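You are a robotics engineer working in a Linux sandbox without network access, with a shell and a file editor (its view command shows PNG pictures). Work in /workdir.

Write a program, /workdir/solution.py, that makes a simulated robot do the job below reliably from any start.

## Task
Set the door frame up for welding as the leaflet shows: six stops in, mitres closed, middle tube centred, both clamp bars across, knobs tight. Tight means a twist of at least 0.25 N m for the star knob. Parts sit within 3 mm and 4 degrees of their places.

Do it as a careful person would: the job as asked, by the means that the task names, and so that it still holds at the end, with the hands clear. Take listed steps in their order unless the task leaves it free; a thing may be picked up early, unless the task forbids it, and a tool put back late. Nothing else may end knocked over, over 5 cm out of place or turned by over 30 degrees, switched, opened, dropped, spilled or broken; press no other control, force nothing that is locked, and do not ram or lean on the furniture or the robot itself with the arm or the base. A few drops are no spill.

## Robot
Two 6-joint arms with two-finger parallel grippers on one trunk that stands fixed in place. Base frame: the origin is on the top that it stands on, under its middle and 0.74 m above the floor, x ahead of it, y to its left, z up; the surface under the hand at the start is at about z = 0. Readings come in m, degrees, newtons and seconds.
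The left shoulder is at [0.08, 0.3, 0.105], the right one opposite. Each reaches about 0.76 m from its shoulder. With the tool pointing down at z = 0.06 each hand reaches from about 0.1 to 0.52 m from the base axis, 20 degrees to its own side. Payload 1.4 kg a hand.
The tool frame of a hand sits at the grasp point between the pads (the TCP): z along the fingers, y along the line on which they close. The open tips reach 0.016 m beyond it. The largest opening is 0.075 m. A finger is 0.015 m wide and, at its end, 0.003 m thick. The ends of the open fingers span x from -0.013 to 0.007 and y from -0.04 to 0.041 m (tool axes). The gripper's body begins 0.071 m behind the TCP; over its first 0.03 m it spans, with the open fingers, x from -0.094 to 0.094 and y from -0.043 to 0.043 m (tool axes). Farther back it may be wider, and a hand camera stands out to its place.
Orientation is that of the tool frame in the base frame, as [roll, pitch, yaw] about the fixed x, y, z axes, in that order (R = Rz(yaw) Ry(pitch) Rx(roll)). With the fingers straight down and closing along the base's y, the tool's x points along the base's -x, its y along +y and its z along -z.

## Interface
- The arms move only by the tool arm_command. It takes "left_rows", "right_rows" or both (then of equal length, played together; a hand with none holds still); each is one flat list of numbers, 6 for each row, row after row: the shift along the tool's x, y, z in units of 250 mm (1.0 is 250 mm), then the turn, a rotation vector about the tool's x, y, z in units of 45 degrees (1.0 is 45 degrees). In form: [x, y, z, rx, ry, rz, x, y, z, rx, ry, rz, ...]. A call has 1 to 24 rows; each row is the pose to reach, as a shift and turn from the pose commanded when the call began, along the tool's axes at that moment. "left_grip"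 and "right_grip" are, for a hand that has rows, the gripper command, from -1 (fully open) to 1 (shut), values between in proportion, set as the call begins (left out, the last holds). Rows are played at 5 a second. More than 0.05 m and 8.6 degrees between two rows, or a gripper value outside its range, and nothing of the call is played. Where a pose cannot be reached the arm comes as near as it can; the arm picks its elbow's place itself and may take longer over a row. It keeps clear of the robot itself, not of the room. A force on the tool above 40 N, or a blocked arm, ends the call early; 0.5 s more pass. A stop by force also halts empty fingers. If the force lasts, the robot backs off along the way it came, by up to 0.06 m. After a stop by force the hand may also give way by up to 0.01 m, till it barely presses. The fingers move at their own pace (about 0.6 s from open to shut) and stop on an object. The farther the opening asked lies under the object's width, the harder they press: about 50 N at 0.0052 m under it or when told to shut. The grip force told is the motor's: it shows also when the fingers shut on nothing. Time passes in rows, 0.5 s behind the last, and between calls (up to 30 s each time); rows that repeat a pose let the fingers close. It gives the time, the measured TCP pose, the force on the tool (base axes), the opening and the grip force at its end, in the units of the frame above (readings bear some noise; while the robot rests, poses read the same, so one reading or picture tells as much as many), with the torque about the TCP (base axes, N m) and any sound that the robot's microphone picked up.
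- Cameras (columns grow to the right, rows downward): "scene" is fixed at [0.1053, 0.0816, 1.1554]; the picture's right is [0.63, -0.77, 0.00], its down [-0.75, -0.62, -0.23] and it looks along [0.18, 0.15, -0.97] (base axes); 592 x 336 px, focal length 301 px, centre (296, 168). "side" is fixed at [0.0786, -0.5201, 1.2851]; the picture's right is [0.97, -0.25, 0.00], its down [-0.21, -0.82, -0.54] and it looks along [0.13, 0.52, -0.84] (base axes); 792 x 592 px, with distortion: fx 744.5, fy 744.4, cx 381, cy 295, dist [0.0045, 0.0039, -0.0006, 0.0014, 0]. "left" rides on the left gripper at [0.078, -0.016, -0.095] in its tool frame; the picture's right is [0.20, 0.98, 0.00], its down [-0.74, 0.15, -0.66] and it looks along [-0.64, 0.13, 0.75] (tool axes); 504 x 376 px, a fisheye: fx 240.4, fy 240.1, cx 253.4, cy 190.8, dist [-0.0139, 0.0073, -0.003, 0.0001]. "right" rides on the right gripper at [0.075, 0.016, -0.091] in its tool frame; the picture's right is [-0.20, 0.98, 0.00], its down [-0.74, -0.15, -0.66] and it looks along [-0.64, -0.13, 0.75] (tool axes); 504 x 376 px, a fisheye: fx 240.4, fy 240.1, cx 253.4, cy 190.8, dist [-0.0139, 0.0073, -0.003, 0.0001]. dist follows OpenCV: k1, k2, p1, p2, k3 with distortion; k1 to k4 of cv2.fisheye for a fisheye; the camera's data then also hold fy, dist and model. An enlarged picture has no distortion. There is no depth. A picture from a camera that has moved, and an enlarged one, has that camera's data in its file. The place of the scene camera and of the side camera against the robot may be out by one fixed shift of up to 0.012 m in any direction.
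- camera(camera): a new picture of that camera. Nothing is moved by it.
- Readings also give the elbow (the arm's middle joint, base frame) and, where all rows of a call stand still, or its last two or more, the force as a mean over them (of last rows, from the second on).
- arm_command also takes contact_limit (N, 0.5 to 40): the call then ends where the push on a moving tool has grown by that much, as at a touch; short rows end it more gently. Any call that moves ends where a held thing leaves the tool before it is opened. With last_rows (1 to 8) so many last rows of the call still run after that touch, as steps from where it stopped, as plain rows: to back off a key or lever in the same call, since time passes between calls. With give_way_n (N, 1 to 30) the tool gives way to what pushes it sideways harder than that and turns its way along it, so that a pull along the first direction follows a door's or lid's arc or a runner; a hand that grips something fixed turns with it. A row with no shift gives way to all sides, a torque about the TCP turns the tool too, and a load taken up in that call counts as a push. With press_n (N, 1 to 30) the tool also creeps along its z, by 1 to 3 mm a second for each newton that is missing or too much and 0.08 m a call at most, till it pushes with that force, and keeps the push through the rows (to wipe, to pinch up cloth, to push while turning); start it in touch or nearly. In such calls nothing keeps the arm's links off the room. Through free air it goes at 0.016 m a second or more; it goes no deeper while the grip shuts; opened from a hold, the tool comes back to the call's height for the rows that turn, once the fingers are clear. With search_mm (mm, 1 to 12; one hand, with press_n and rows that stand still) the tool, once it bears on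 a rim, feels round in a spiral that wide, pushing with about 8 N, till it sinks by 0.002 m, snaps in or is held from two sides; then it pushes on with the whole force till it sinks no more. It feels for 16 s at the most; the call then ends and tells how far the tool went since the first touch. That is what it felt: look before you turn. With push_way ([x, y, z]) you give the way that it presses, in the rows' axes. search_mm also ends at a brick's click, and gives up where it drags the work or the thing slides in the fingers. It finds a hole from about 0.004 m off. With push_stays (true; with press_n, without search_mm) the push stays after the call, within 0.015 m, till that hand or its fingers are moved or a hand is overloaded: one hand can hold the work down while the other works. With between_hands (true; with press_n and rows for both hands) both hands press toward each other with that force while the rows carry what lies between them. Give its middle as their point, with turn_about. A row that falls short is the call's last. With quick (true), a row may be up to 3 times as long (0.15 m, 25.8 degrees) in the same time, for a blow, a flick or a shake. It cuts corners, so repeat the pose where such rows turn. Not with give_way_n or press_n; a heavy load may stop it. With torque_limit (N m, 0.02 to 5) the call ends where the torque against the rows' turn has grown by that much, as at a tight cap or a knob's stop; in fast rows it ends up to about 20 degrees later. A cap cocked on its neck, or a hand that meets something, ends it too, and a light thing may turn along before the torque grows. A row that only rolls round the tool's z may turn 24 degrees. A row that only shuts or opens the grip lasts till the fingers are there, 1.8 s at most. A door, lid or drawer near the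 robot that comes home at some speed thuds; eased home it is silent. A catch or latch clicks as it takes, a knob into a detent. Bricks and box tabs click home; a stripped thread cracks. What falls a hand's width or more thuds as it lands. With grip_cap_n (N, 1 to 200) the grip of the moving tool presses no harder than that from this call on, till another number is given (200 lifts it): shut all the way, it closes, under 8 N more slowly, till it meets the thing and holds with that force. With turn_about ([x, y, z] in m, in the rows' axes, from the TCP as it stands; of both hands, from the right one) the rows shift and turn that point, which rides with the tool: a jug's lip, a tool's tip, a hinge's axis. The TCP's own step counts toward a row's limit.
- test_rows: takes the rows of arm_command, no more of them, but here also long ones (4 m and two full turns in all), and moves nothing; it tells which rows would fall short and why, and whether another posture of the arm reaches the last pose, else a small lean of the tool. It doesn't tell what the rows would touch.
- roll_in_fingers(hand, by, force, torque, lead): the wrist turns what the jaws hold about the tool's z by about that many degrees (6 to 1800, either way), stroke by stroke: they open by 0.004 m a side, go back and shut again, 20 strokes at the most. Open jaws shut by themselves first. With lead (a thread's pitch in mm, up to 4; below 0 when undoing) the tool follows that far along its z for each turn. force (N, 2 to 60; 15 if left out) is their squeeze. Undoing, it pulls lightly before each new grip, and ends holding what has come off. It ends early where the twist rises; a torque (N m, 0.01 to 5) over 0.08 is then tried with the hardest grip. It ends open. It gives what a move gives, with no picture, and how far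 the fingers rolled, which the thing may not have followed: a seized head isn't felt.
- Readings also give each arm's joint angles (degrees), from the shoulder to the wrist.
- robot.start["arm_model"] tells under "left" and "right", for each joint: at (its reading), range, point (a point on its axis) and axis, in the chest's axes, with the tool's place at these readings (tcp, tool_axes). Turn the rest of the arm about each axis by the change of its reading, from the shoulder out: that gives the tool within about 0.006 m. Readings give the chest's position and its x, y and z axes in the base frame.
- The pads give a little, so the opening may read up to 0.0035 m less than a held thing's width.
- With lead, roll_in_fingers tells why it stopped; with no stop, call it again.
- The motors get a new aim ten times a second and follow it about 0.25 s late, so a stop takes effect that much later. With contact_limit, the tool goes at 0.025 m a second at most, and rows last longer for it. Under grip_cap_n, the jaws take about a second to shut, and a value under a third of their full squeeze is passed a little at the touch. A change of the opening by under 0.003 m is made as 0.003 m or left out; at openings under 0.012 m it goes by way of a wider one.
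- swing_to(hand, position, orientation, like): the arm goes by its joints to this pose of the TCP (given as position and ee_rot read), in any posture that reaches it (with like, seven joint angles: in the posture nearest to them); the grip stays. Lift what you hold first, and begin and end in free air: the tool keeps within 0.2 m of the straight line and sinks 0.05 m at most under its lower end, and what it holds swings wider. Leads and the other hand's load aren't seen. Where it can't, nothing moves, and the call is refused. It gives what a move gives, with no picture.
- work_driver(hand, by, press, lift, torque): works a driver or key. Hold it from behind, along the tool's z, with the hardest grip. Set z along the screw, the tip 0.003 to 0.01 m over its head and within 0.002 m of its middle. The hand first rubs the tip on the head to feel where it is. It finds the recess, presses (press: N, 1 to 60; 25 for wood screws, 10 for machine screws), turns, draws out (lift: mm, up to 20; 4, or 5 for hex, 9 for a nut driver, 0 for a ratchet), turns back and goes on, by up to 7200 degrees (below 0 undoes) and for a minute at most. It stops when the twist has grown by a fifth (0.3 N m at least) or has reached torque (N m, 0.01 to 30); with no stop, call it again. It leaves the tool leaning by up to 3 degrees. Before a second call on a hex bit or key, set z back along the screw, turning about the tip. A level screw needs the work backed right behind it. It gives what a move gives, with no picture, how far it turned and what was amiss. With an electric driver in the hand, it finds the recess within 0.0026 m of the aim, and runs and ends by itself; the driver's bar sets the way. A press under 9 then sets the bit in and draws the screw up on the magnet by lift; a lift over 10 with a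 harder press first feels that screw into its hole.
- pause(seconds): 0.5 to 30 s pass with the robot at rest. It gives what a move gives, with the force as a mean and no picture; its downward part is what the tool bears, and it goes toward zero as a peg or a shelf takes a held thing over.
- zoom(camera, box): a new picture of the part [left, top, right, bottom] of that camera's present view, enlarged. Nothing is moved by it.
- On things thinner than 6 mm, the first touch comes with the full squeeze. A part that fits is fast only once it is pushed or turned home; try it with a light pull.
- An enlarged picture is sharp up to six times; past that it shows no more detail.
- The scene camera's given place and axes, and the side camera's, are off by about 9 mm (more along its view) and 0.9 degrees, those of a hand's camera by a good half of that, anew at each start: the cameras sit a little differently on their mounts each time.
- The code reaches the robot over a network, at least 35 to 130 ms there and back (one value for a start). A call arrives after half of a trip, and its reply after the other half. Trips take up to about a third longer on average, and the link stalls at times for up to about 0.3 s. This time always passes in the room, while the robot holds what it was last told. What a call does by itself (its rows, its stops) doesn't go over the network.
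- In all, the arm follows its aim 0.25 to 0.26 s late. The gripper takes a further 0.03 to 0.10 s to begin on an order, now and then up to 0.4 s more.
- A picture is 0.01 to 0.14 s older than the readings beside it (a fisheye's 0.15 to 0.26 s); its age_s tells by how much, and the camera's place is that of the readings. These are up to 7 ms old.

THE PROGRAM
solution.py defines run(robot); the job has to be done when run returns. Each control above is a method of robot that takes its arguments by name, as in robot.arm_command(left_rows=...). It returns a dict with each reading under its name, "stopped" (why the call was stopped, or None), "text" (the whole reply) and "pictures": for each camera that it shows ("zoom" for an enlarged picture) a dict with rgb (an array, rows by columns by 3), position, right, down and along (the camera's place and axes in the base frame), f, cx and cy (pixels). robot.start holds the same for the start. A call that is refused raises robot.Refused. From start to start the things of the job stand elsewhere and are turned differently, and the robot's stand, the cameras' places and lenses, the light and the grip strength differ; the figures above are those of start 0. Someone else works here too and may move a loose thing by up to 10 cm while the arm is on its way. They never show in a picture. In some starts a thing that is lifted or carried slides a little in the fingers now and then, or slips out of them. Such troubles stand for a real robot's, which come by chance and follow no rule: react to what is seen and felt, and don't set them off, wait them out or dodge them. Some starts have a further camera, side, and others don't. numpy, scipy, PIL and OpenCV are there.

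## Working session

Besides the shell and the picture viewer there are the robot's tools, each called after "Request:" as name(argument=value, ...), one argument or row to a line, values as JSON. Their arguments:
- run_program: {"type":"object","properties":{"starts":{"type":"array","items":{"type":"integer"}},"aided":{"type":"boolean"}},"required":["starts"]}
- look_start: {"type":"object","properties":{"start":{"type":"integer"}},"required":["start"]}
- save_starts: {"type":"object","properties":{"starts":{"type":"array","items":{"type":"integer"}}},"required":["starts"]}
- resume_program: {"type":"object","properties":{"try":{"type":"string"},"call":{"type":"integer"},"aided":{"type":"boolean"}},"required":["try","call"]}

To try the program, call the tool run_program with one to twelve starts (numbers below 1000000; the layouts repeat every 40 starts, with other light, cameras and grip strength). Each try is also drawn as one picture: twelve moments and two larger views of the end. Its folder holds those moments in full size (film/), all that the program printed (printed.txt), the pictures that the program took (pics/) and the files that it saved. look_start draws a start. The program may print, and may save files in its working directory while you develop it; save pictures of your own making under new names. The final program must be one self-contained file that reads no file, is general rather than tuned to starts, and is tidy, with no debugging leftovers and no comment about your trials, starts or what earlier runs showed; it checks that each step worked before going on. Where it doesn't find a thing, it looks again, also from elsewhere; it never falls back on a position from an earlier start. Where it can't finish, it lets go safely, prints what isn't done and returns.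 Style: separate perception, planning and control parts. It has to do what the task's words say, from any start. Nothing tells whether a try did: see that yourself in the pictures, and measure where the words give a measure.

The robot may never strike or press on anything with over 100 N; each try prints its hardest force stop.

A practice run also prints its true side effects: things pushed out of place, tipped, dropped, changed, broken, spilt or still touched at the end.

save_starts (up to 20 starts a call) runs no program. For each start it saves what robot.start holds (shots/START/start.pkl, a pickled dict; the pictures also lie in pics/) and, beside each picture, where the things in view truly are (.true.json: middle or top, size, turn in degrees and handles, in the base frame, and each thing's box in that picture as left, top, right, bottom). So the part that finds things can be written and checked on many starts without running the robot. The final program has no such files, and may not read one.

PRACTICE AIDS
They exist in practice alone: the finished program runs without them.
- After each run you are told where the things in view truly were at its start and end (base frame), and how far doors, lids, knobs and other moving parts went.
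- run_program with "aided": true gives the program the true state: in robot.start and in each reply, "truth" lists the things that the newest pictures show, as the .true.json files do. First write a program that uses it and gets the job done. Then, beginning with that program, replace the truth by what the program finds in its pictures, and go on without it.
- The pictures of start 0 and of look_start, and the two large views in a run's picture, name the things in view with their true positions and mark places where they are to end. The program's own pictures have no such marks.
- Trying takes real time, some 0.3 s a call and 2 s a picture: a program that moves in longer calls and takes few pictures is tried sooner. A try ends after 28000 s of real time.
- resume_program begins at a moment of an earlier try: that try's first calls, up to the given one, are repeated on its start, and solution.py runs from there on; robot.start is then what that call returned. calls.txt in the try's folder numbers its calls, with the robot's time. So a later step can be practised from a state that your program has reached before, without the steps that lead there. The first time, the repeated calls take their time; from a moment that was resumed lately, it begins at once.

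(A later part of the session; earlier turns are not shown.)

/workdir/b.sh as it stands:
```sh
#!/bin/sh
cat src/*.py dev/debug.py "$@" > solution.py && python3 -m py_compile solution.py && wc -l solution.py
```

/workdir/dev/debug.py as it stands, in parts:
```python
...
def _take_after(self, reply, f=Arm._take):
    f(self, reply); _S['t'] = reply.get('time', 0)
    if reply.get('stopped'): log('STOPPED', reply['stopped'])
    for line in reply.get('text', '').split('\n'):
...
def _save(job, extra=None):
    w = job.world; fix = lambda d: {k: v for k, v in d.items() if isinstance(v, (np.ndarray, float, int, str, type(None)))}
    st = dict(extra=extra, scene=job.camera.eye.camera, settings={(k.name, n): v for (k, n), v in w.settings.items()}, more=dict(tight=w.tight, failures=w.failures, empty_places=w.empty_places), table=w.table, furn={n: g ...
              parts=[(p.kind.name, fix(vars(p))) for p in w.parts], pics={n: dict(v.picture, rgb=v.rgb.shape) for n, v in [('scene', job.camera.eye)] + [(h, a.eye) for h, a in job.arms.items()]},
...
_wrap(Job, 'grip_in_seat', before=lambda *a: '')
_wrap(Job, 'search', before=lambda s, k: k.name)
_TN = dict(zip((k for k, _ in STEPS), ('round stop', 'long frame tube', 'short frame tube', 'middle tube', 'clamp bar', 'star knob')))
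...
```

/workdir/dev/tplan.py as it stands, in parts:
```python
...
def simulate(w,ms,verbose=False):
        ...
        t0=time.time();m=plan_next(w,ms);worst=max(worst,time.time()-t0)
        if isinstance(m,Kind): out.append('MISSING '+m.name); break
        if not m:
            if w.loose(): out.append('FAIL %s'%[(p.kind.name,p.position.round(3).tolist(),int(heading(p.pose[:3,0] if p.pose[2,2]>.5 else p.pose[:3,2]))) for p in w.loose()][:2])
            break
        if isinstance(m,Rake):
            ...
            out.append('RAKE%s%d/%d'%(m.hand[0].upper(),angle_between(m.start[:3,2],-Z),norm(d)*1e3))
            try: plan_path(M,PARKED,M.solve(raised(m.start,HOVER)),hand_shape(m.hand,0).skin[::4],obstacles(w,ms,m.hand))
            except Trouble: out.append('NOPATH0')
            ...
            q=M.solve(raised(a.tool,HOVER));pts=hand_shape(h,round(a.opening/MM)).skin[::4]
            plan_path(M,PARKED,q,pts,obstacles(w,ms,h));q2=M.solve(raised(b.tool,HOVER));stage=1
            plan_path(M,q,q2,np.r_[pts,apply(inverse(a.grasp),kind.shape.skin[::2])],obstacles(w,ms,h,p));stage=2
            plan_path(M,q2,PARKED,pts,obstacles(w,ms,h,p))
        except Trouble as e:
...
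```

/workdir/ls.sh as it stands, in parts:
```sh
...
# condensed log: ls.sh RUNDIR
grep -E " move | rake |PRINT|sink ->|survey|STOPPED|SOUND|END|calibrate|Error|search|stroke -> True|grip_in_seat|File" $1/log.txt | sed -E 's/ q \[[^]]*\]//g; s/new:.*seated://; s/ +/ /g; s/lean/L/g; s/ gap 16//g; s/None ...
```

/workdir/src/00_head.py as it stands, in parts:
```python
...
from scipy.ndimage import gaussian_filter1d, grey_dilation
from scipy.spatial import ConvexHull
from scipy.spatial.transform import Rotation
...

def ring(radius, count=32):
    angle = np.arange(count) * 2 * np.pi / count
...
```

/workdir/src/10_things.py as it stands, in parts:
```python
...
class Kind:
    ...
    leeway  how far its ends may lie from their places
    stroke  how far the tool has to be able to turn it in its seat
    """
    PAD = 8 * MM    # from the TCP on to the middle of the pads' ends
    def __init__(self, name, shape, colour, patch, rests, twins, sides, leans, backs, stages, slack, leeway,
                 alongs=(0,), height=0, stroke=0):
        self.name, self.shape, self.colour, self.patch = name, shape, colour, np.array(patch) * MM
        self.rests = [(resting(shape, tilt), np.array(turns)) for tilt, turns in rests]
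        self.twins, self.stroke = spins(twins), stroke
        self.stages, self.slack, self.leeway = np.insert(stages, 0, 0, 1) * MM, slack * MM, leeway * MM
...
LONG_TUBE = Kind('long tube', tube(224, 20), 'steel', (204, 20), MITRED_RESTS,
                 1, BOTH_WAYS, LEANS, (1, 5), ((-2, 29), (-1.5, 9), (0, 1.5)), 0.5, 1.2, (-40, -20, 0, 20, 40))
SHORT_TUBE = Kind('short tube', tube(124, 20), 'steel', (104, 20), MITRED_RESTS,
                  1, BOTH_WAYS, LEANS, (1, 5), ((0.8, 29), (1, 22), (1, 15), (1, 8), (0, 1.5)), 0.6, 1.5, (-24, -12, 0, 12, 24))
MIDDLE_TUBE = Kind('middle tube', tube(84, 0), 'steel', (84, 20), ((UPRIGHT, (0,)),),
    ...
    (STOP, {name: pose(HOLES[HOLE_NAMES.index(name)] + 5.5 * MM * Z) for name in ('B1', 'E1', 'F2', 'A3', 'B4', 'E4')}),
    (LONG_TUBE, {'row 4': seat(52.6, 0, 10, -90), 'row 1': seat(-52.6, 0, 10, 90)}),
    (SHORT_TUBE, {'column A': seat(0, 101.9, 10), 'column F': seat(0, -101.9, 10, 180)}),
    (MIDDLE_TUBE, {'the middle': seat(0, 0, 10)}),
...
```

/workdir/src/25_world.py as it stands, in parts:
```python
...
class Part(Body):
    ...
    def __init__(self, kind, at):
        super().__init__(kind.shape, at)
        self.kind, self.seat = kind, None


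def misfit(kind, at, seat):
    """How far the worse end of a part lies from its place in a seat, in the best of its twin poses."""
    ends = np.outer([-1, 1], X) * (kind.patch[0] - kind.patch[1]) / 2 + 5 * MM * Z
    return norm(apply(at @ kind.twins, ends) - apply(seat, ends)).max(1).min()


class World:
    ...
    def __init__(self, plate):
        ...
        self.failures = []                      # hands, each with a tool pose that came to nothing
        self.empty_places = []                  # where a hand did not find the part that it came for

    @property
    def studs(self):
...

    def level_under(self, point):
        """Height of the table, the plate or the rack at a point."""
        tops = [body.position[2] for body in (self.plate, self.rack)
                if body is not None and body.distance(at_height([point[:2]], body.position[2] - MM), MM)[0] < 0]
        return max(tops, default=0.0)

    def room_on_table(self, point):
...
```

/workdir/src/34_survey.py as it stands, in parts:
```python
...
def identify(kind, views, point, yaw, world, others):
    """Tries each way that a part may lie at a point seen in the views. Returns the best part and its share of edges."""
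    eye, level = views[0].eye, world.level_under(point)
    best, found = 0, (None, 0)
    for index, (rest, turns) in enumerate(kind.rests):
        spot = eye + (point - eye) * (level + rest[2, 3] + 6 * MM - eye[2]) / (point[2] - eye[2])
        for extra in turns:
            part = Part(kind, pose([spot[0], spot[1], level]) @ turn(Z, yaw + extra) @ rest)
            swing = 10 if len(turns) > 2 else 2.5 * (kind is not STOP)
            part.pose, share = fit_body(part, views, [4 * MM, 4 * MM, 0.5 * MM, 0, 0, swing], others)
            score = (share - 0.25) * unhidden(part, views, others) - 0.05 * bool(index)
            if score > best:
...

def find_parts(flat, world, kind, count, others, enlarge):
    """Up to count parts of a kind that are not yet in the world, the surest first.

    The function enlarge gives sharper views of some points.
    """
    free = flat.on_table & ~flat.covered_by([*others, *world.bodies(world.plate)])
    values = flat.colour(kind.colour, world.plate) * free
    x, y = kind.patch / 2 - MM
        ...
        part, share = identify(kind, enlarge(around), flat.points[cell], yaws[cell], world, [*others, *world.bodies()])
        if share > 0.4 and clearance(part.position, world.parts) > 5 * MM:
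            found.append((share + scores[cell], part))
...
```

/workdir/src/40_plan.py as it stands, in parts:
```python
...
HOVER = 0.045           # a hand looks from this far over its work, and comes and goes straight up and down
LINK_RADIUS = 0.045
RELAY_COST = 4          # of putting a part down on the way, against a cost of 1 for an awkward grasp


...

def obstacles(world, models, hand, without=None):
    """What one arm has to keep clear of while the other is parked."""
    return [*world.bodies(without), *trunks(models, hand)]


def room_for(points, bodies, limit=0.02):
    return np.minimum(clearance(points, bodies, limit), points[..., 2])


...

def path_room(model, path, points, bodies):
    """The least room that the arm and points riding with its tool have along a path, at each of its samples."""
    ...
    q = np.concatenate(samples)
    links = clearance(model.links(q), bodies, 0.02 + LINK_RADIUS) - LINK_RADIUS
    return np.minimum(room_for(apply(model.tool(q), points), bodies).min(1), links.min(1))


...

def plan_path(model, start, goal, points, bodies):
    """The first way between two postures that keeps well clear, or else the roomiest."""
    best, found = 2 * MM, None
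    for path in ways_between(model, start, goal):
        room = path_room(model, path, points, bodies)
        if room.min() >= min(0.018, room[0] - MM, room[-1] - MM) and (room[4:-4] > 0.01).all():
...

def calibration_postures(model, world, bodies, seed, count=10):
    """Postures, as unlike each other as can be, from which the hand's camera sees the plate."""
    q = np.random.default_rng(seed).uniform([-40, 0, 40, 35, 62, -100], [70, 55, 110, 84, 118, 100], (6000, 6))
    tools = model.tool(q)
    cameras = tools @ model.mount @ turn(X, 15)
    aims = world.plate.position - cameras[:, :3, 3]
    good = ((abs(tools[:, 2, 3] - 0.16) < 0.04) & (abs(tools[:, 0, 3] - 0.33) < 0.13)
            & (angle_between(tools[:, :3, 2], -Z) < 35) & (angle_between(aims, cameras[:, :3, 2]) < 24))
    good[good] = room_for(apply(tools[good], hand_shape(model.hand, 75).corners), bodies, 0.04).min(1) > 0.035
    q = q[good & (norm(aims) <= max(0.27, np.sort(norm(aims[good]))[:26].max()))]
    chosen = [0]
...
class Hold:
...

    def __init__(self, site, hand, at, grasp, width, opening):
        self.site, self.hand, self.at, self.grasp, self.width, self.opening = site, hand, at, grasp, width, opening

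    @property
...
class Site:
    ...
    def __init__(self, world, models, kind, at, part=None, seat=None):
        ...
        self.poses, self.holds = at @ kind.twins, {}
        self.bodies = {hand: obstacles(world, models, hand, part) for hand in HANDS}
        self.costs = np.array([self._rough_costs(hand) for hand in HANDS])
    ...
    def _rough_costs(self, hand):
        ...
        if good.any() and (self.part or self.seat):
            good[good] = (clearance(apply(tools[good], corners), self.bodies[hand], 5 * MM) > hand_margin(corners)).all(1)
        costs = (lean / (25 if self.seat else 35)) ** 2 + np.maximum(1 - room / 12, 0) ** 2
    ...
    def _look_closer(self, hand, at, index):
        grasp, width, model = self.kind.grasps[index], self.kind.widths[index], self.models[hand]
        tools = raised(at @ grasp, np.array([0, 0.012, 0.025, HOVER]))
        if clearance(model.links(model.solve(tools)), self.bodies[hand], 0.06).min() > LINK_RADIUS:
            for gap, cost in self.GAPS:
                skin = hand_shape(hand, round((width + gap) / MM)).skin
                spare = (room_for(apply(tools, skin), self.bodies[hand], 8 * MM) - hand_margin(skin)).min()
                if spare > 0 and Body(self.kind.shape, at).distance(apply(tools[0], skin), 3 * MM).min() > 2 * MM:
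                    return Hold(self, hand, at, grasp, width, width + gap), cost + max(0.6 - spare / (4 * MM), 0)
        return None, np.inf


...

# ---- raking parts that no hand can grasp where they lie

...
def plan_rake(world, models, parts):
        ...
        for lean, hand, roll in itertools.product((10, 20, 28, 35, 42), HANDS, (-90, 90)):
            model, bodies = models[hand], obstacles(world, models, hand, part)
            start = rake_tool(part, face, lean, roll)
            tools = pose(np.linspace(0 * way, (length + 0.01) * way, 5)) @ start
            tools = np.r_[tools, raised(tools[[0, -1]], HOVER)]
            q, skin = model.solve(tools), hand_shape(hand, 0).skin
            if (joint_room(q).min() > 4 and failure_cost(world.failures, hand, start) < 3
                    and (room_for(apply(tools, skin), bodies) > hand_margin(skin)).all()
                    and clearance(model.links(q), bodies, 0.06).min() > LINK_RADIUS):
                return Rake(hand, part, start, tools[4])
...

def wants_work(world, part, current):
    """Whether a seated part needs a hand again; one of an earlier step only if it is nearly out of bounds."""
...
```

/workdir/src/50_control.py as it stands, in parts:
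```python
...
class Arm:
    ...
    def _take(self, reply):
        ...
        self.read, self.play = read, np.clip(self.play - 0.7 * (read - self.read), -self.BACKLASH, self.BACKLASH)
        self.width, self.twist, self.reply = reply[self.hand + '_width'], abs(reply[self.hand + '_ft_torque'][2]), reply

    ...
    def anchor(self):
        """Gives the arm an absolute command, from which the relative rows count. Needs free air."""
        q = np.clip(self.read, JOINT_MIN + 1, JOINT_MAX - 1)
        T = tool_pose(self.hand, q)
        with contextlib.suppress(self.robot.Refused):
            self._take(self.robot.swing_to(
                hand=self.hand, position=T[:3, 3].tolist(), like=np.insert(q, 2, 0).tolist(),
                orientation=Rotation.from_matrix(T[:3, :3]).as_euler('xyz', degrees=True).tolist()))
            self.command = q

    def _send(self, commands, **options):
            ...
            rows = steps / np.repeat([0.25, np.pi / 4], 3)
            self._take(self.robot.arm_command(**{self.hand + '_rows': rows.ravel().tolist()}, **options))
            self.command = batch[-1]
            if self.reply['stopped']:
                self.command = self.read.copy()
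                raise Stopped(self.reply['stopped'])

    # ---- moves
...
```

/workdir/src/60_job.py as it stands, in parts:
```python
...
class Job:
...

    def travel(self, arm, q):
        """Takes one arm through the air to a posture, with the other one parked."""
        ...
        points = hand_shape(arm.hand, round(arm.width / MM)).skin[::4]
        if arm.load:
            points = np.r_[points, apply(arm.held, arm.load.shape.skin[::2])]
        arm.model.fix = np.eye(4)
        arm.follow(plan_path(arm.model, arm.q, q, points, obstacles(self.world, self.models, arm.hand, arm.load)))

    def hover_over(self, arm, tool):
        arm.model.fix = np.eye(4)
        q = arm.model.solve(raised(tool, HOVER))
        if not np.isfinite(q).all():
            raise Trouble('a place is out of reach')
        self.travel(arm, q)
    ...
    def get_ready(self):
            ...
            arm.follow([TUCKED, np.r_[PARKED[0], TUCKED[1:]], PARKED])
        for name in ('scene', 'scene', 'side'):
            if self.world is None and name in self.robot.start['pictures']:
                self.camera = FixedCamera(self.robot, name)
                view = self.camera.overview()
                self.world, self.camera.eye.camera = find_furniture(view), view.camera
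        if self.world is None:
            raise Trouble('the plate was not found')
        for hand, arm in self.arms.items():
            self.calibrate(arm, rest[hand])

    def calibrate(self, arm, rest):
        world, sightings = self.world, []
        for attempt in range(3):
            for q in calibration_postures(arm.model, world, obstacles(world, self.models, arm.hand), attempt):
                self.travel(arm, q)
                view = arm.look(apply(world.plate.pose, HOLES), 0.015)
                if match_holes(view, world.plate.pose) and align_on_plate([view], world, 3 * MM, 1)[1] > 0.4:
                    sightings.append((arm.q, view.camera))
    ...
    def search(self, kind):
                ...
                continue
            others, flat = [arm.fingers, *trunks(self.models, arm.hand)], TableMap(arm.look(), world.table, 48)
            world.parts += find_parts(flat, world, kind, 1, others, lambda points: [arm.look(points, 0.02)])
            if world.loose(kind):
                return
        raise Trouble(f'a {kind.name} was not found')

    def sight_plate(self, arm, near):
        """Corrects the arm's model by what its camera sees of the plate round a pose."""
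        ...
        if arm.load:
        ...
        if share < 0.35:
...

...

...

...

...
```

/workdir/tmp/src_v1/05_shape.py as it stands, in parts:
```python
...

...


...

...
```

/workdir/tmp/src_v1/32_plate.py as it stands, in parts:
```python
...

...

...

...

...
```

View /workdir/runs/026_start31/film.png

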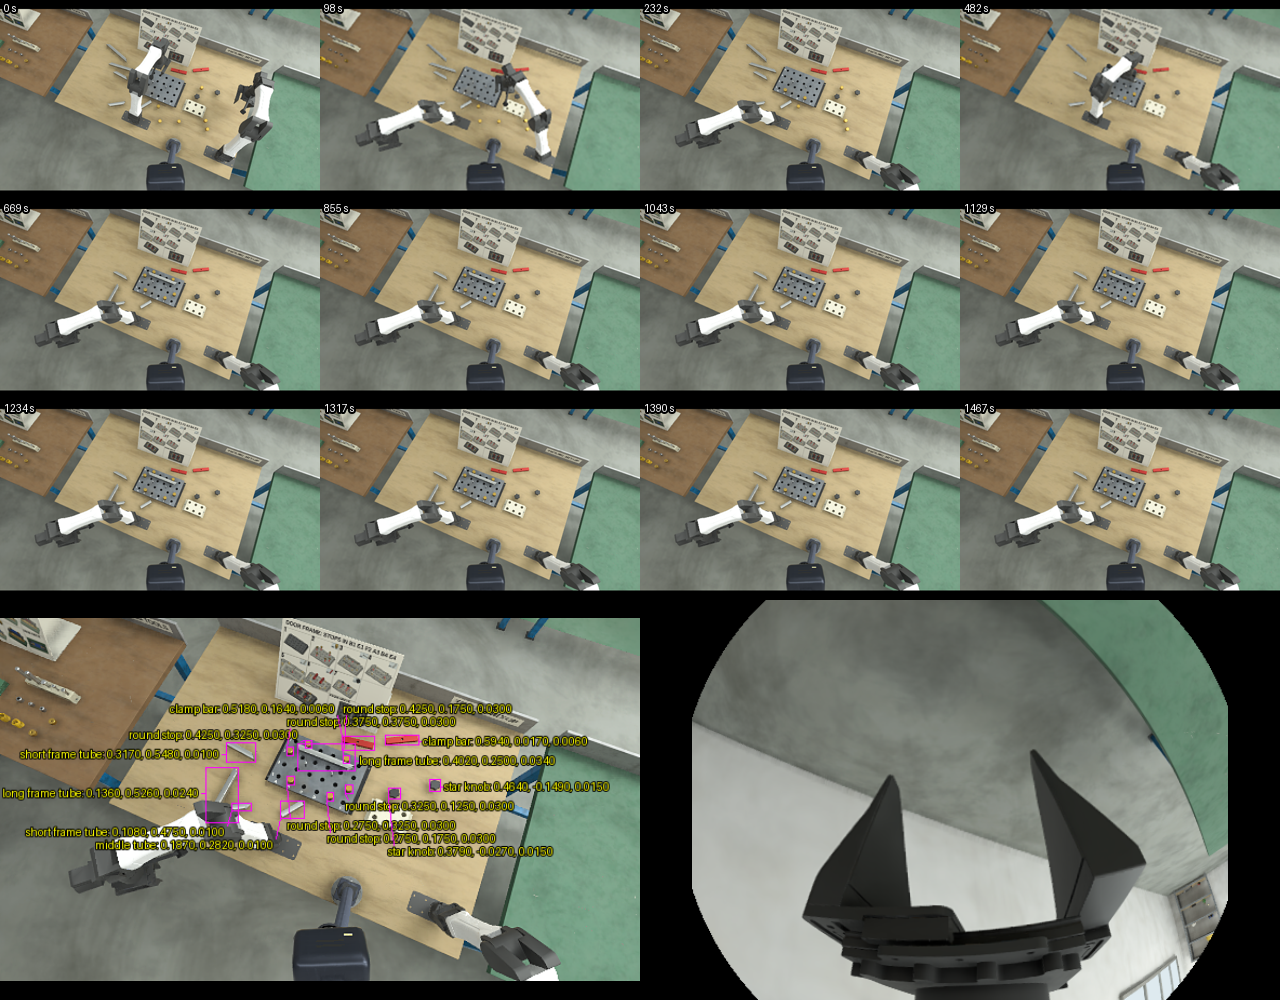

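```bash
cd /workdir && cp -r src tmp/src_v2 && python3 - <<'E'
import re
def sub(f, a, b, n=1):
    s = open(f).read(); assert s.count(a) >= 1, (f, a); assert n != 1 or s.count(a) == 1, (f, a, s.count(a)); open(f, 'w').write(s.replace(a, b))
sub('src/00_head.py', "from scipy.spatial import ConvexHull", "from scipy.optimize import linprog\nfrom scipy.spatial import ConvexHull")
f = 'src/05_shape.py'
sub(f, '''    def hides(self, eye, points):
        """Whether the sight lines to the points cut through more than the skin."""
        ways = unit(eye - points)
        outside = points @ self.planes[:, :3].T + self.planes[:, 3]
        slope = ways @ self.planes[:, :3].T + 1e-9
        enter = np.where(slope < 0, -outside / slope, 0).max(1)
        leave = np.where(slope > 0, -outside / slope, 1e3).min(1)
        return np.minimum(leave, norm(eye - points)) - np.maximum(enter, 0) > 2.5 * MM
''', '''    def crossing(self, points, ways):
        """How far along rays from points enter and leave it; a ray that leaves first misses it."""
        outside = points @ self.planes[:, :3].T + self.planes[:, 3]
        slope = ways @ self.planes[:, :3].T + 1e-9
        return np.where(slope < 0, -outside / slope, 0).max(1), np.where(slope > 0, -outside / slope, 1e3).min(1)

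    def hides(self, eye, points):
        """Whether the sight lines to the points cut through more than the skin."""
        enter, leave = self.crossing(points, unit(eye - points))
        return np.minimum(leave, norm(eye - points)) - enter > 2.5 * MM
''')
sub(f, '''    def distance(self, points, limit):
        """How far points lie outside, up to a limit."""''', '''    def top_over(self, points):
        """The height of its top at the places of some points; 0 beside it."""
        local = apply(inverse(self.pose), points * [1, 1, 0])
        crossings = [solid.crossing(local, self.pose[2, :3]) for solid in self.shape.solids]
        return np.max([np.where(leave > enter, leave, 0) for enter, leave in crossings], 0)

    def distance(self, points, limit):
        """How far points lie outside, up to a limit."""''')
f = 'src/10_things.py'
sub(f, "    stroke  how far the tool has to be able to turn it in its seat\n", "    press   how far the tool goes on along its y to press it against its stops\n    stroke  how far the tool has to be able to turn it in its seat\n")
sub(f, "alongs=(0,), height=0, stroke=0):", "alongs=(0,), height=0, press=0, stroke=0):")
sub(f, "self.twins, self.stroke = spins(twins), stroke", "self.twins, self.press, self.stroke = spins(twins), press * MM, stroke")
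sub(f, "((-2, 29), (-1.5, 9), (0, 1.5)), 0.5, 1.2, (-40, -20, 0, 20, 40))", "((-2, 29), (-1.5, 9), (-0.5, 1.5)), 0.5, 1.2, (-40, -20, 0, 20, 40), press=3)")
sub(f, "((0.8, 29), (1, 22), (1, 15), (1, 8), (0, 1.5))", "((0.9, 29), (1.2, 22), (1.2, 15), (1.2, 8), (0, 1.5))")
sub(f, "seat(52.6, 0, 10, -90), 'row 1': seat(-52.6, 0, 10, 90)", "seat(52.9, 0, 10, -90), 'row 1': seat(-52.9, 0, 10, 90)")
sub(f, "seat(0, 101.9, 10), 'column F': seat(0, -101.9, 10, 180)", "seat(0, 101.7, 10), 'column F': seat(0, -101.7, 10, 180)")
f = 'src/25_world.py'
sub(f, '''    def level_under(self, point):
        """Height of the table, the plate or the rack at a point."""
        tops = [body.position[2] for body in (self.plate, self.rack)
                if body is not None and body.distance(at_height([point[:2]], body.position[2] - MM), MM)[0] < 0]
        return max(tops, default=0.0)
''', '''    def is_over_plate(self, part):
        return self.plate.top_over(part.corners).max() > 0.8 * PLATE_TOP

    def ground_under(self, points):
        """The height of what a part could lie on at the places of some points."""
        middle, drilled = points.mean(0), [(self.plate, HOLES), (self.rack, RACK_HOLES)]
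        ground = np.zeros(len(points))
        for body, holes in drilled + [(part, None) for part in self.parts]:
            if body is not None and norm(body.position - middle) < body.shape.reach + norm(points - middle).max():
                solid = holes is None or nearest(points, apply(body.pose, holes))[1] > 8 * MM
                ground = np.maximum(ground, body.top_over(points) * solid)
        return ground

    def laid_down(self, shape, at):
        """How a shape comes to rest when it is lowered from a level pose; what it barely touches does not hold it."""
        levers = shape.skin @ at[:3, :3].T
        ground = np.min([self.ground_under(at[:3, 3] + levers + shift) for shift in at_height(ring(2.5 * MM, 4), 0)], 0)
        needed = ground - levers[:, 2]
        height, *slope = linprog(X, -np.c_[np.ones(len(levers)), levers[:, :2]], -needed,
                                 bounds=[(0, 1), (-0.7, 0.7), (-0.7, 0.7)]).x
        if height > needed.max() - 2 * MM:
            height, slope = needed.max(), np.zeros(2)
        tilt = turn(unit(np.cross([*slope, 0], Z)), np.degrees(np.arctan(norm(slope))))
        return pose([*at[:2, 3], height], tilt[:3, :3] @ at[:3, :3])
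''')
sub(f, '''        self.kind, self.seat = kind, None
''', '''        self.kind, self.seat = kind, None

    @property
    def perched(self):
        """Whether it lies on something else than the table."""
        corners = self.corners
        low = corners[corners[:, 2] < 3 * MM] - self.position
        return not len(low) or (low @ unit(low.mean(0) * [1, 1, 0])).min() > 0.02
''')
sub(f, "        self.empty_places = []                  # where a hand did not find the part that it came for\n", "        self.empty_places = []                  # where a hand did not find the part that it came for\n        self.sought = set()                     # the kinds of which the hands' cameras found no more\n")
f = 'src/32_plate.py'
s = open(f).read(); a = s.index('def nearest('); b = s.index('def find_holes('); near = s[a:b]; open(f, 'w').write(s[:a] + s[b:])
sub('src/00_head.py', 'def ring(', '''def nearest(points, others):
    """For each point the nearest of the others, seen from above, and its distance."""
    distance = norm(points[:, None, :2] - others[:, :2])
    return distance.argmin(1), distance.min(1)


def ring(''')
sub(f, '''def match_holes(view, plate):
    """Turns and shifts a hand camera that may be several degrees out until the holes it sees fit the plate."""''', '''def match_holes(view, plate, error):
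    """Turns and shifts a hand camera until the holes that it sees, out by up to an error, fit the plate.

    Returns how many holes fit.
    """''')
sub(f, "near = nearest(points, holes)[1] < 0.04", "near = nearest(points, holes)[1] < 0.75 * error")
sub(f, "    best, found = 7, None\n    for seed", "    best, found, count = 7, start, 0\n    for seed")
sub(f, "holes[norm(holes - points[seed]) < 0.055]", "holes[norm(holes - points[seed]) < error]")
sub(f, '''                best, found = score, camera
    view.camera = start if found is None else found
    return found is not None''', '''                best, found, count = score, camera, good.sum()
    view.camera = found
    return count''')
f = 'src/34_survey.py'
sub(f, '''    eye, level = views[0].eye, world.level_under(point)
    best, found = 0, (None, 0)
    for index, (rest, turns) in enumerate(kind.rests):
        spot = eye + (point - eye) * (level + rest[2, 3] + 6 * MM - eye[2]) / (point[2] - eye[2])
        for extra in turns:
            part = Part(kind, pose([spot[0], spot[1], level]) @ turn(Z, yaw + extra) @ rest)
            swing = 10 if len(turns) > 2 else 2.5 * (kind is not STOP)
            part.pose, share = fit_body(part, views, [4 * MM, 4 * MM, 0.5 * MM, 0, 0, swing], others)
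''', '''    eye, best, found = views[0].eye, 0, (None, 0)
    for index, (rest, turns) in enumerate(kind.rests):
        for extra in turns:
            part = Part(kind, rest)
            for _ in range(3):
                height = part.position[2]
                spot = eye + (point - eye) * (height + 6 * MM - eye[2]) / (point[2] - eye[2])
                part.pose = world.laid_down(kind.shape, pose(spot) @ turn(Z, yaw + extra) @ rest)
                if abs(part.position[2] - height) < 3 * MM:
                    break
            swing = 10 if len(turns) > 2 else 2.5 * (kind is not STOP)
            part.pose, share = fit_body(part, views, [4 * MM, 4 * MM, 0.5 * MM, 0, 0, swing], others)
''')
sub(f, '''def find_parts(flat, world, kind, count, others, enlarge):
    """Up to count parts of a kind that are not yet in the world, the surest first.

    The function enlarge gives sharper views of some points.
    """
    free = flat.on_table & ~flat.covered_by([*others, *world.bodies(world.plate)])
''', '''def find_parts(flat, world, kind, count, others, enlarge, least=0.4):
    """Up to count parts of a kind that are not yet in the world and show a least share of their edges, the surest first.

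    The function enlarge gives sharper views of some points.
    """
    alike = [body for body in world.bodies(world.plate)
             if kind.colour != 'red' or body not in world.parts or body.kind is kind]
    free = flat.on_table & ~flat.covered_by([*others, *alike])
''')
sub(f, "if share > 0.4 and clearance(part.position, world.parts) > 5 * MM:", "if share > least and clearance(part.position, world.parts) > 4 * MM:")
f = 'src/40_plan.py'
sub(f, '''def obstacles(world, models, hand, without=None):
    """What one arm has to keep clear of while the other is parked."""
    return [*world.bodies(without), *trunks(models, hand)]


def room_for(points, bodies, limit=0.02):
    return np.minimum(clearance(points, bodies, limit), points[..., 2])
''', '''class Surroundings:
    """What one arm has to keep clear of while the other is parked."""

    def __init__(self, world, models, hand, without=None):
        self.model, self.robot = models[hand], [POLE, *trunks(models, hand)]
        self.bodies = [*world.bodies(without), *trunks(models, hand)]

    def room_for(self, points, limit=0.02):
        return np.minimum(clearance(points, self.bodies, limit), points[..., 2])

    def room_for_links(self, q):
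        return clearance(self.model.links(q), self.bodies, 0.02 + LINK_RADIUS).min(-1) - LINK_RADIUS

    def room_from_robot(self, q, points):
        """How far the links and points that ride with the tool stay from the robot's own body."""
        links = clearance(self.model.links(q), self.robot, ROBOT_BERTH + LINK_RADIUS).min(-1) - LINK_RADIUS
        return np.minimum(clearance(apply(self.model.tool(q), points), self.robot, ROBOT_BERTH).min(-1), links)
''')
sub(f, "LINK_RADIUS = 0.045\n", "LINK_RADIUS = 0.045\nROBOT_BERTH = 0.04      # an arm may refuse to come nearer than this to the robot's own body\n")
sub(f, '''def path_room(model, path, points, bodies):''', '''def path_room(around, path, points):''')
sub(f, '''    links = clearance(model.links(q), bodies, 0.02 + LINK_RADIUS) - LINK_RADIUS
    return np.minimum(room_for(apply(model.tool(q), points), bodies).min(1), links.min(1))
''', '''    return np.min([around.room_for(apply(around.model.tool(q), points)).min(1), around.room_for_links(q),
                   around.room_from_robot(q, points) / 2], 0)
''')
sub(f, "def plan_path(model, start, goal, points, bodies):", "def plan_path(around, start, goal, points):")
sub(f, '''    for path in ways_between(model, start, goal):
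        room = path_room(model, path, points, bodies)''', '''    for path in ways_between(around.model, start, goal):
        room = path_room(around, path, points)''')
sub(f, '''def calibration_postures(model, world, bodies, seed, count=10):
    """Postures, as unlike each other as can be, from which the hand's camera sees the plate."""
''', '''def calibration_postures(around, plate, room, seed, count=10):
    """Postures with some room, as unlike each other as can be, from which the hand's camera sees the plate."""
    model = around.model
''')
sub(f, "aims = world.plate.position - cameras", "aims = plate.position - cameras")
sub(f, "    good[good] = room_for(apply(tools[good], hand_shape(model.hand, 75).corners), bodies, 0.04).min(1) > 0.035\n", "    good[good] = around.room_for(apply(tools[good], hand_shape(model.hand, 75).corners), room).min(1) >= room\n")
sub(f, '''    def __init__(self, site, hand, at, grasp, width, opening):
        self.site, self.hand, self.at, self.grasp, self.width, self.opening = site, hand, at, grasp, width, opening
''', '''    def __init__(self, site, hand, at, index, gap):
        self.site, self.hand, self.at, self.index = site, hand, at, index
        self.grasp, self.width = site.kind.grasps[index], site.kind.widths[index]
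        self.opening = self.width + gap
''')
sub(f, "self.bodies = {hand: obstacles(world, models, hand, part) for hand in HANDS}", "self.around = {hand: Surroundings(world, models, hand, part) for hand in HANDS}")
sub(f, "good[good] = (clearance(apply(tools[good], corners), self.bodies[hand], 5 * MM) > hand_margin(corners)).all(1)", "good[good] = (self.around[hand].room_for(apply(tools[good], corners), 5 * MM) > hand_margin(corners)).all(1)")
sub(f, '''        grasp, width, model = self.kind.grasps[index], self.kind.widths[index], self.models[hand]
        tools = raised(at @ grasp, np.array([0, 0.012, 0.025, HOVER]))
        if clearance(model.links(model.solve(tools)), self.bodies[hand], 0.06).min() > LINK_RADIUS:
            for gap, cost in self.GAPS:
                skin = hand_shape(hand, round((width + gap) / MM)).skin
                spare = (room_for(apply(tools, skin), self.bodies[hand], 8 * MM) - hand_margin(skin)).min()
                if spare > 0 and Body(self.kind.shape, at).distance(apply(tools[0], skin), 3 * MM).min() > 2 * MM:
                    return Hold(self, hand, at, grasp, width, width + gap), cost + max(0.6 - spare / (4 * MM), 0)
        return None, np.inf
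''', '''        tools, around = raised(at @ self.kind.grasps[index], np.array([0, 0.012, 0.025, HOVER])), self.around[hand]
        q = around.model.solve(tools)
        if around.room_for_links(q).min() > 0:
            for gap, cost in self.GAPS:
                hold = Hold(self, hand, at, index, gap)
                skin = hand_shape(hand, round(hold.opening / MM)).skin
                spare = (around.room_for(apply(tools, skin), 8 * MM) - hand_margin(skin)).min()
                if spare > 0 and Body(self.kind.shape, at).distance(apply(tools[0], skin), 3 * MM).min() > 2 * MM:
                    closeness = max(0.99 - around.room_from_robot(q, skin[::3]).min() / ROBOT_BERTH, 0)
                    return hold, cost + max(0.6 - spare / (4 * MM), 0) + 5 * closeness
        return None, np.inf
''')
sub(f, '''# ---- raking parts''', '''def plan_retreat(world, models, hold):
    """Where a part goes that cannot go where it was meant to: back, or to bare table if it was perched."""
    kind, side = hold.site.kind, list(HANDS).index(hold.hand)
    if Part(kind, hold.at).perched:
        poses = free_poses(world, models, kind, hold.site.part, [rest for rest, _ in kind.rests])
        sites = [Site(world, models, kind, at) for at in poses]
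        for _ in range(50):
            site = min(sites, key=lambda site: site.costs[side, :, hold.index].min())
            found = site.costs[side, :, hold.index].min() < np.inf and site.best_hold(side, hold.index)
            if found:
                return found
    return hold


def between_neighbours(world, part, seat):
    """A tube's seat, shifted along the tube to where it has most room from the other tubes."""
    shifts = np.linspace(-MM, MM, 21) * (part.kind.colour == 'steel')
    tubes = [other for other in world.parts if other.seat and other.kind.colour == 'steel' and other is not part]
    seats = seat @ pose(np.outer(shifts, X))
    room = clearance(apply(seats @ pose(part.kind.stages[-2]), part.shape.skin), tubes, 4 * MM).min(1)
    return seats[np.argmax(room - 0.1 * abs(shifts))]


# ---- raking parts''')
sub(f, '''            model, bodies = models[hand], obstacles(world, models, hand, part)
            start = rake_tool(part, face, lean, roll)''', '''            around, start = Surroundings(world, models, hand, part), rake_tool(part, face, lean, roll)''')
sub(f, "q, skin = model.solve(tools), hand_shape(hand, 0).skin", "q, skin = around.model.solve(tools), hand_shape(hand, 0).skin")
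sub(f, '''                    and (room_for(apply(tools, skin), bodies) > hand_margin(skin)).all()
                    and clearance(model.links(q), bodies, 0.06).min() > LINK_RADIUS):''', '''                    and (around.room_for(apply(tools, skin)) > hand_margin(skin)).all()
                    and around.room_for_links(q).min() > 0):''')
s = open(f).read(); open(f, 'w').write(s[:s.index('def wants_work')] + '''def wants_work(world, part):
    """Whether a seated part needs a hand again; once it is built over, only if it is nearly out of bounds."""
    if part.kind is KNOB:
        return part.seat not in world.tight
    settings, later = world.settings[part.kind, part.seat], KINDS[KINDS.index(part.kind) + 1]
    leeway = part.kind.leeway + 0.4 * MM * max(settings - 2, 0) if world.open_seats(later) else np.inf
    return not world.tight and settings < 10 and world.misfit(part) > min(leeway, 2.4 * MM)


def choices(world, models):
    """What could be done next, the most urgent first: moves, rakes, or a kind of which a part has to be found."""
    due = next((kind for kind in KINDS if world.open_seats(kind)), None)
    for part in filter(world.is_over_plate, world.loose()):
        if part.kind is due:
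            yield plan_move(world, models, [part], world.open_seats(due))
        yield plan_clearing(world, models, part)
    for kind, seats in STEPS:
        if len(world.of_kind(kind)) < len(seats) and (kind not in world.sought or (kind is due and not world.loose(due))):
            yield kind
    for kind, seats in STEPS:
        for part in world.of_kind(kind):
            if part.seat and wants_work(world, part):
                yield plan_move(world, models, [part], {part.seat: seats[part.seat]})
        if kind is due:
            yield plan_move(world, models, world.loose(due), world.open_seats(due))
            yield plan_rake(world, models, world.loose(due))
            for part in world.loose():
                if part.kind is not due and clearance(part.corners, world.loose(due), 0.08).min() < 0.08:
                    yield plan_clearing(world, models, part)
            return


def plan_next(world, models):
    """The most urgent thing that can be done, or None."""
    return next(filter(None, choices(world, models)), None)


''')
s = open('src/10_things.py').read().rstrip('\n'); open('src/10_things.py', 'w').write(s + '\nKINDS = [kind for kind, _ in STEPS]\n\n\n')
f = 'src/50_control.py'
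sub(f, '''        """Gives the arm an absolute command, from which the relative rows count. Needs free air."""
        q = np.clip(self.read, JOINT_MIN + 1, JOINT_MAX - 1)
        T = tool_pose(self.hand, q)
''', '''        """Commands the arm to where it is, so that it is known from where the relative rows count."""
        q = self.command = np.clip(self.read, JOINT_MIN + 1, JOINT_MAX - 1)
        T = tool_pose(self.hand, q)
''')
sub(f, "as_euler('xyz', degrees=True).tolist()))\n            self.command = q\n", "as_euler('xyz', degrees=True).tolist()))\n")
sub(f, '''            self._take(self.robot.arm_command(**{self.hand + '_rows': rows.ravel().tolist()}, **options))
            self.command = batch[-1]
            if self.reply['stopped']:
                self.command = self.read.copy()
                raise Stopped(self.reply['stopped'])
''', '''            reply = self.robot.arm_command(**{self.hand + '_rows': rows.ravel().tolist()}, **options)
            self._take(reply)
            self.command = batch[-1]
            if reply['stopped'] or 'out of reach' in reply['text']:
                self.anchor()
                raise Stopped(reply['stopped']) if reply['stopped'] else Trouble('the arm falls short of a place')
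''')
sub(f, "self.width, self.twist, self.reply = reply[self.hand + '_width'], abs(reply[self.hand + '_ft_torque'][2]), reply", "self.width, self.twist = reply[self.hand + '_width'], abs(reply[self.hand + '_ft_torque'][2])")
f = 'src/60_job.py'
sub(f, "arm.follow(plan_path(arm.model, arm.q, q, points, obstacles(self.world, self.models, arm.hand, arm.load)))", "arm.follow(plan_path(self.surroundings(arm), arm.q, q, points))")
sub(f, '''    def travel(self, arm, q):''', '''    def surroundings(self, arm):
        return Surroundings(self.world, self.models, arm.hand, arm.load)

    def travel(self, arm, q):''')
sub(f, '''        for name in ('scene', 'scene', 'side'):
            if self.world is None and name in self.robot.start['pictures']:
                self.camera = FixedCamera(self.robot, name)
                view = self.camera.overview()
                self.world, self.camera.eye.camera = find_furniture(view), view.camera
        if self.world is None:
            raise Trouble('the plate was not found')
        for hand, arm in self.arms.items():
            self.calibrate(arm, rest[hand])

''', '''        view = self.find_plate()
        view.camera = pose(self.camera_error()) @ view.camera
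        self.world, self.camera.eye.camera = find_furniture(view), view.camera
        for hand, arm in self.arms.items():
            self.calibrate(arm, rest[hand])

    def find_plate(self):
        """Returns the view of a fixed camera that shows the plate."""
        for name in ('scene', 'scene', 'side'):
            if name in self.robot.start['pictures']:
                self.camera = FixedCamera(self.robot, name)
                view = self.camera.overview()
                self.world = find_furniture(view)
                if self.world:
                    return view
        raise Trouble('the plate was not found')

    def camera_error(self):
        """How far the plate lies from where the fixed camera puts it, by a hand that sees nearly all its holes."""
        plate = self.world.plate
        arm = min(self.arms.values(), key=lambda arm: norm(arm_foot(arm.hand) - plate.position))
        for q in sorted(calibration_postures(self.surroundings(arm), plate, 0.07, 0), key=lambda q: abs(q[5])):
            self.travel(arm, q)
            view = arm.look(apply(plate.pose, HOLES), 0.08)
            eye = view.eye
            if match_holes(view, plate.pose, 0.11) >= len(HOLES) - 2:
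                return (eye - view.eye) * [1, 1, 0]
        return np.zeros(3)

''')
sub(f, "calibration_postures(arm.model, world, obstacles(world, self.models, arm.hand), attempt):", "calibration_postures(self.surroundings(arm), world.plate, 0.035, attempt):")
sub(f, "if match_holes(view, world.plate.pose) and", "if match_holes(view, world.plate.pose, 0.055) and")
sub(f, '''            others, flat = [arm.fingers, *trunks(self.models, arm.hand)], TableMap(arm.look(), world.table, 48)
            world.parts += find_parts(flat, world, kind, 1, others, lambda points: [arm.look(points, 0.02)])
            if world.loose(kind):
                return
        raise''', '''            others, flat = [arm.fingers, world.plate, *trunks(self.models, arm.hand)], TableMap(arm.look(), world.table, 48)
            found = find_parts(flat, world, kind, 1, others, lambda points: [arm.look(points, 0.02)], 0.52)
            if found:
                world.parts += found
                return
        world.sought.add(kind)
        raise''')
sub(f, '''        view = arm.look(near[:3, 3] + at_height(ring(0.085, 8), 0))
        if arm.load:
            arm.load.pose = arm.load_pose
        fix, share = align_on_plate([view], self.world, 2.5 * MM, 0.5, [arm.fingers], searches=1)
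        if share < 0.35:
            raise Trouble('the plate does not show')
        arm.model.fix = fix @ arm.model.fix
''', '''        if arm.load:
            arm.load.pose = arm.load_pose
        for radius, shift, swing, searches in ((0.085, 2.5 * MM, 0.5, 1), (0.13, 5 * MM, 1.2, 3)):
            view = arm.look(near[:3, 3] + at_height(ring(radius, 8), 0))
            fix, share = align_on_plate([view], self.world, shift, swing, [arm.fingers], searches)
            if share > 0.35:
                arm.model.fix = fix @ arm.model.fix
                return
        raise Trouble('the plate does not show')
''')
sub(f, '''        """Finds a part under the hand again and corrects the arm's model by it."""
        others = [arm.fingers, *self.world.bodies(part)]
        view = arm.look(part.corners, 0.02)
        found, share = fit_body(part, [view], [4 * MM, 4 * MM, 3 * MM, 0, 0, 3], others, searches=3)
        if share < 0.4:
            self.world.parts.remove(part)
            self.world.empty_places.append(part.position)
            raise Trouble(f'a {part.kind.name} is not where it was seen')
        shift = pose(part.position - found[:3, 3])
        arm.model.fix, part.pose = shift @ arm.model.fix, shift @ found
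''', '''        """Finds a part under the hand again. One that lies on the table corrects the arm's model."""
        if self.world.is_over_plate(part):
            self.sight_plate(arm, part.pose)
        view, others = arm.look(part.corners, 0.02), [arm.fingers, *self.world.bodies(part)]
        spread = [4 * MM, 4 * MM, 5 * MM, 6, 6, 4] if part.perched else [4 * MM, 4 * MM, 3 * MM, 0, 0, 3]
        found, share = fit_body(part, [view], spread, others, searches=3)
        if share < 0.4:
            self.world.parts.remove(part)
            self.world.empty_places.append(part.position)
            raise Trouble(f'a {part.kind.name} is not where it was seen')
        shift = pose((part.position - found[:3, 3]) * (not part.perched))
        change = as_step(inverse(part.pose) @ shift @ found)
        arm.model.fix, part.pose = shift @ arm.model.fix, shift @ found
        if norm(change[:3]) > 6 * MM or norm(change[3:]) > 0.2:
            raise Trouble(f'a {part.kind.name} lies otherwise than it seemed')
''')
sub(f, '''        """Sets the load down on the table from the hover over it."""
''', '''        """Sets the load down on the table from the hover over it."""
        with contextlib.suppress(Trouble):
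            self.sight_load(arm)
''')
sub(f, '''                self.sight_load(arm)
                self.put_down(arm, goal)''', '''                self.put_down(arm, goal)''')
sub(f, '''                self.hover_over(arm, start.tool)
                self.put_down(arm, start)
''', '''                retreat = plan_retreat(self.world, self.models, start)
                self.hover_over(arm, retreat.tool)
                self.put_down(arm, retreat)
''')
sub(f, '''            short = arm.load_pose[2, 3] - max(at[2, 3], seat[2, 3])
            if index and short > 9 * MM:
                break
            if index == 0 or (short < 3 * MM and kind.slack < 4 * MM):
                self.guide(arm, at, kind.slack if index else 0.5 * MM)
        return arm.load_pose[2, 3] - max(at[2, 3], seat[2, 3]) < (6 if kind is KNOB else 3) * MM
''', '''            if index and arm.load_pose[2, 3] - max(at[2, 3], seat[2, 3]) > (6 if kind is KNOB else 3.2) * MM:
                return False
            if index == 0 or kind.slack < 4 * MM:
                self.guide(arm, at, kind.slack if index else 0.5 * MM)
        return True
''')
sub(f, '''        name = arm.load.kind.name
        for x, y in ((0, 0), (0, 0), (1.3, 0), (-1.3, 0), (0, 1.3), (0, -1.3), (2.6, 0), (-2.6, 0)):''', '''        name, seat = arm.load.kind.name, between_neighbours(self.world, arm.load, hold.at)
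        for x, y in ((0, 0), (0, 0), (1.2, 0), (-1.2, 0), (0, 1.2), (0, -1.2), (2.4, 0), (-2.4, 0)):''')
sub(f, "if self.sink(arm, hold.at @ pose([x * MM, y * MM, 0])):", "if self.sink(arm, seat @ pose([x * MM, y * MM, 0])):")
sub(f, '''        if seat:
            turned =''', '''        if seat and part.kind.press:
            arm.carry_to(goal.at @ pose(part.kind.stages[-1] + part.kind.press * Y), MM, free=False)
        if seat:
            turned =''')
f = 'dev/debug.py'
sub(f, "    f(self, reply); _S['t'] = reply.get('time', 0)\n", "    f(self, reply); _S['t'] = reply.get('time', 0); self.reply = reply\n    for k in reply:\n        if 'out of reach' in k: log('SHORT', k, reply[k])\n")
sub(f, "empty_places=w.empty_places)", "empty_places=w.empty_places)")
sub(f, "_wrap(Job, 'search',", "_wrap(Job, 'camera_error', after=lambda s, r: r * 1e3)\n_wrap(Arm, 'anchor', after=lambda s, r: _fmt((s.hand, s.command - s.read, s.reply.get('stopped'))))\n_wrap(Job, 'search',")
sub('ls.sh', "STOPPED|", "STOPPED|SHORT|camera_error|")
f = 'dev/tplan.py'
s = open(f).read()
s = s.replace("plan_path(M,PARKED,M.solve(raised(m.start,HOVER)),hand_shape(m.hand,0).skin[::4],obstacles(w,ms,m.hand))", "plan_path(Surroundings(w,ms,m.hand),PARKED,M.solve(raised(m.start,HOVER)),hand_shape(m.hand,0).skin[::4])")
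s = s.replace("plan_path(M,PARKED,q,pts,obstacles(w,ms,h))", "plan_path(Surroundings(w,ms,h),PARKED,q,pts)").replace("plan_path(M,q,q2,np.r_[pts,apply(inverse(a.grasp),kind.shape.skin[::2])],obstacles(w,ms,h,p))", "plan_path(Surroundings(w,ms,h,p),q,q2,np.r_[pts,apply(inverse(a.grasp),kind.shape.skin[::2])])").replace("plan_path(M,q2,PARKED,pts,obstacles(w,ms,h,p))", "plan_path(Surroundings(w,ms,h,p),q2,PARKED,pts)")
s = s.replace("if isinstance(m,Kind): out.append('MISSING '+m.name); break", "if isinstance(m,Kind):\n            out.append('MISSING '+m.name); w.sought.add(m)\n            if not w.loose(m): break\n            continue")
open(f, 'w').write(s)
E
grep -n "obstacles(\|level_under\|room_for(" src/*.py | grep -v "around\|def room_for" ; ./b.sh && time ./tp.sh
```

```text
2293 solution.py
4 y0.25 15 t37/3.4 sL0/0 lL10/10 hL0/0* cL20/20 RAKER28/100 cR10/10* cL0/0 
6 y-0.25 15 t18/1.8 sR0/0 lL30/30 cR0/0 RAKER28/99 cR0/0 kR40/40* 
9 y-0.15 15 t28/5.1 sR0/0 sR0/0* hR10/10 hL0/0* cR10/10 RAKER28/99 cR0/0 
10 y0.25 15 t53/5.8 sL0/0 sR0/0* hL0/0 RAKEL20/100 cL10/10 cL30/30 kR0/0* 
17 y0.15 15 t37/4.9 sL0/0 sR0/0* lL20/20* mL0/0 cL10/10 RAKER20/69 cR20/20 kR0/0* kR10/10* 
23 y0.25 14 t11/2.8 MISSING stop sL10/10 MISSING stop
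26 y0.25 15 t29/2.7 sL0/0 lL30/30 hL0/0* cL20/20 RAKER20/99 cR0/0* cL0/0 kR0/0* 
27 y0.25 15 t33/3.0 sL0/0 RAKEL28/99 hL0/0* cR10/10* cL0/0 cR10/10* cL0/0 
32 y0.25 15 t23/2.7 sL0/0 RAKEL10/70 mL0/0 cL10/10 cL30/30 kR50/50* 
real	9m6.726s
user	17m38.013s
sys	0m5.961s
```

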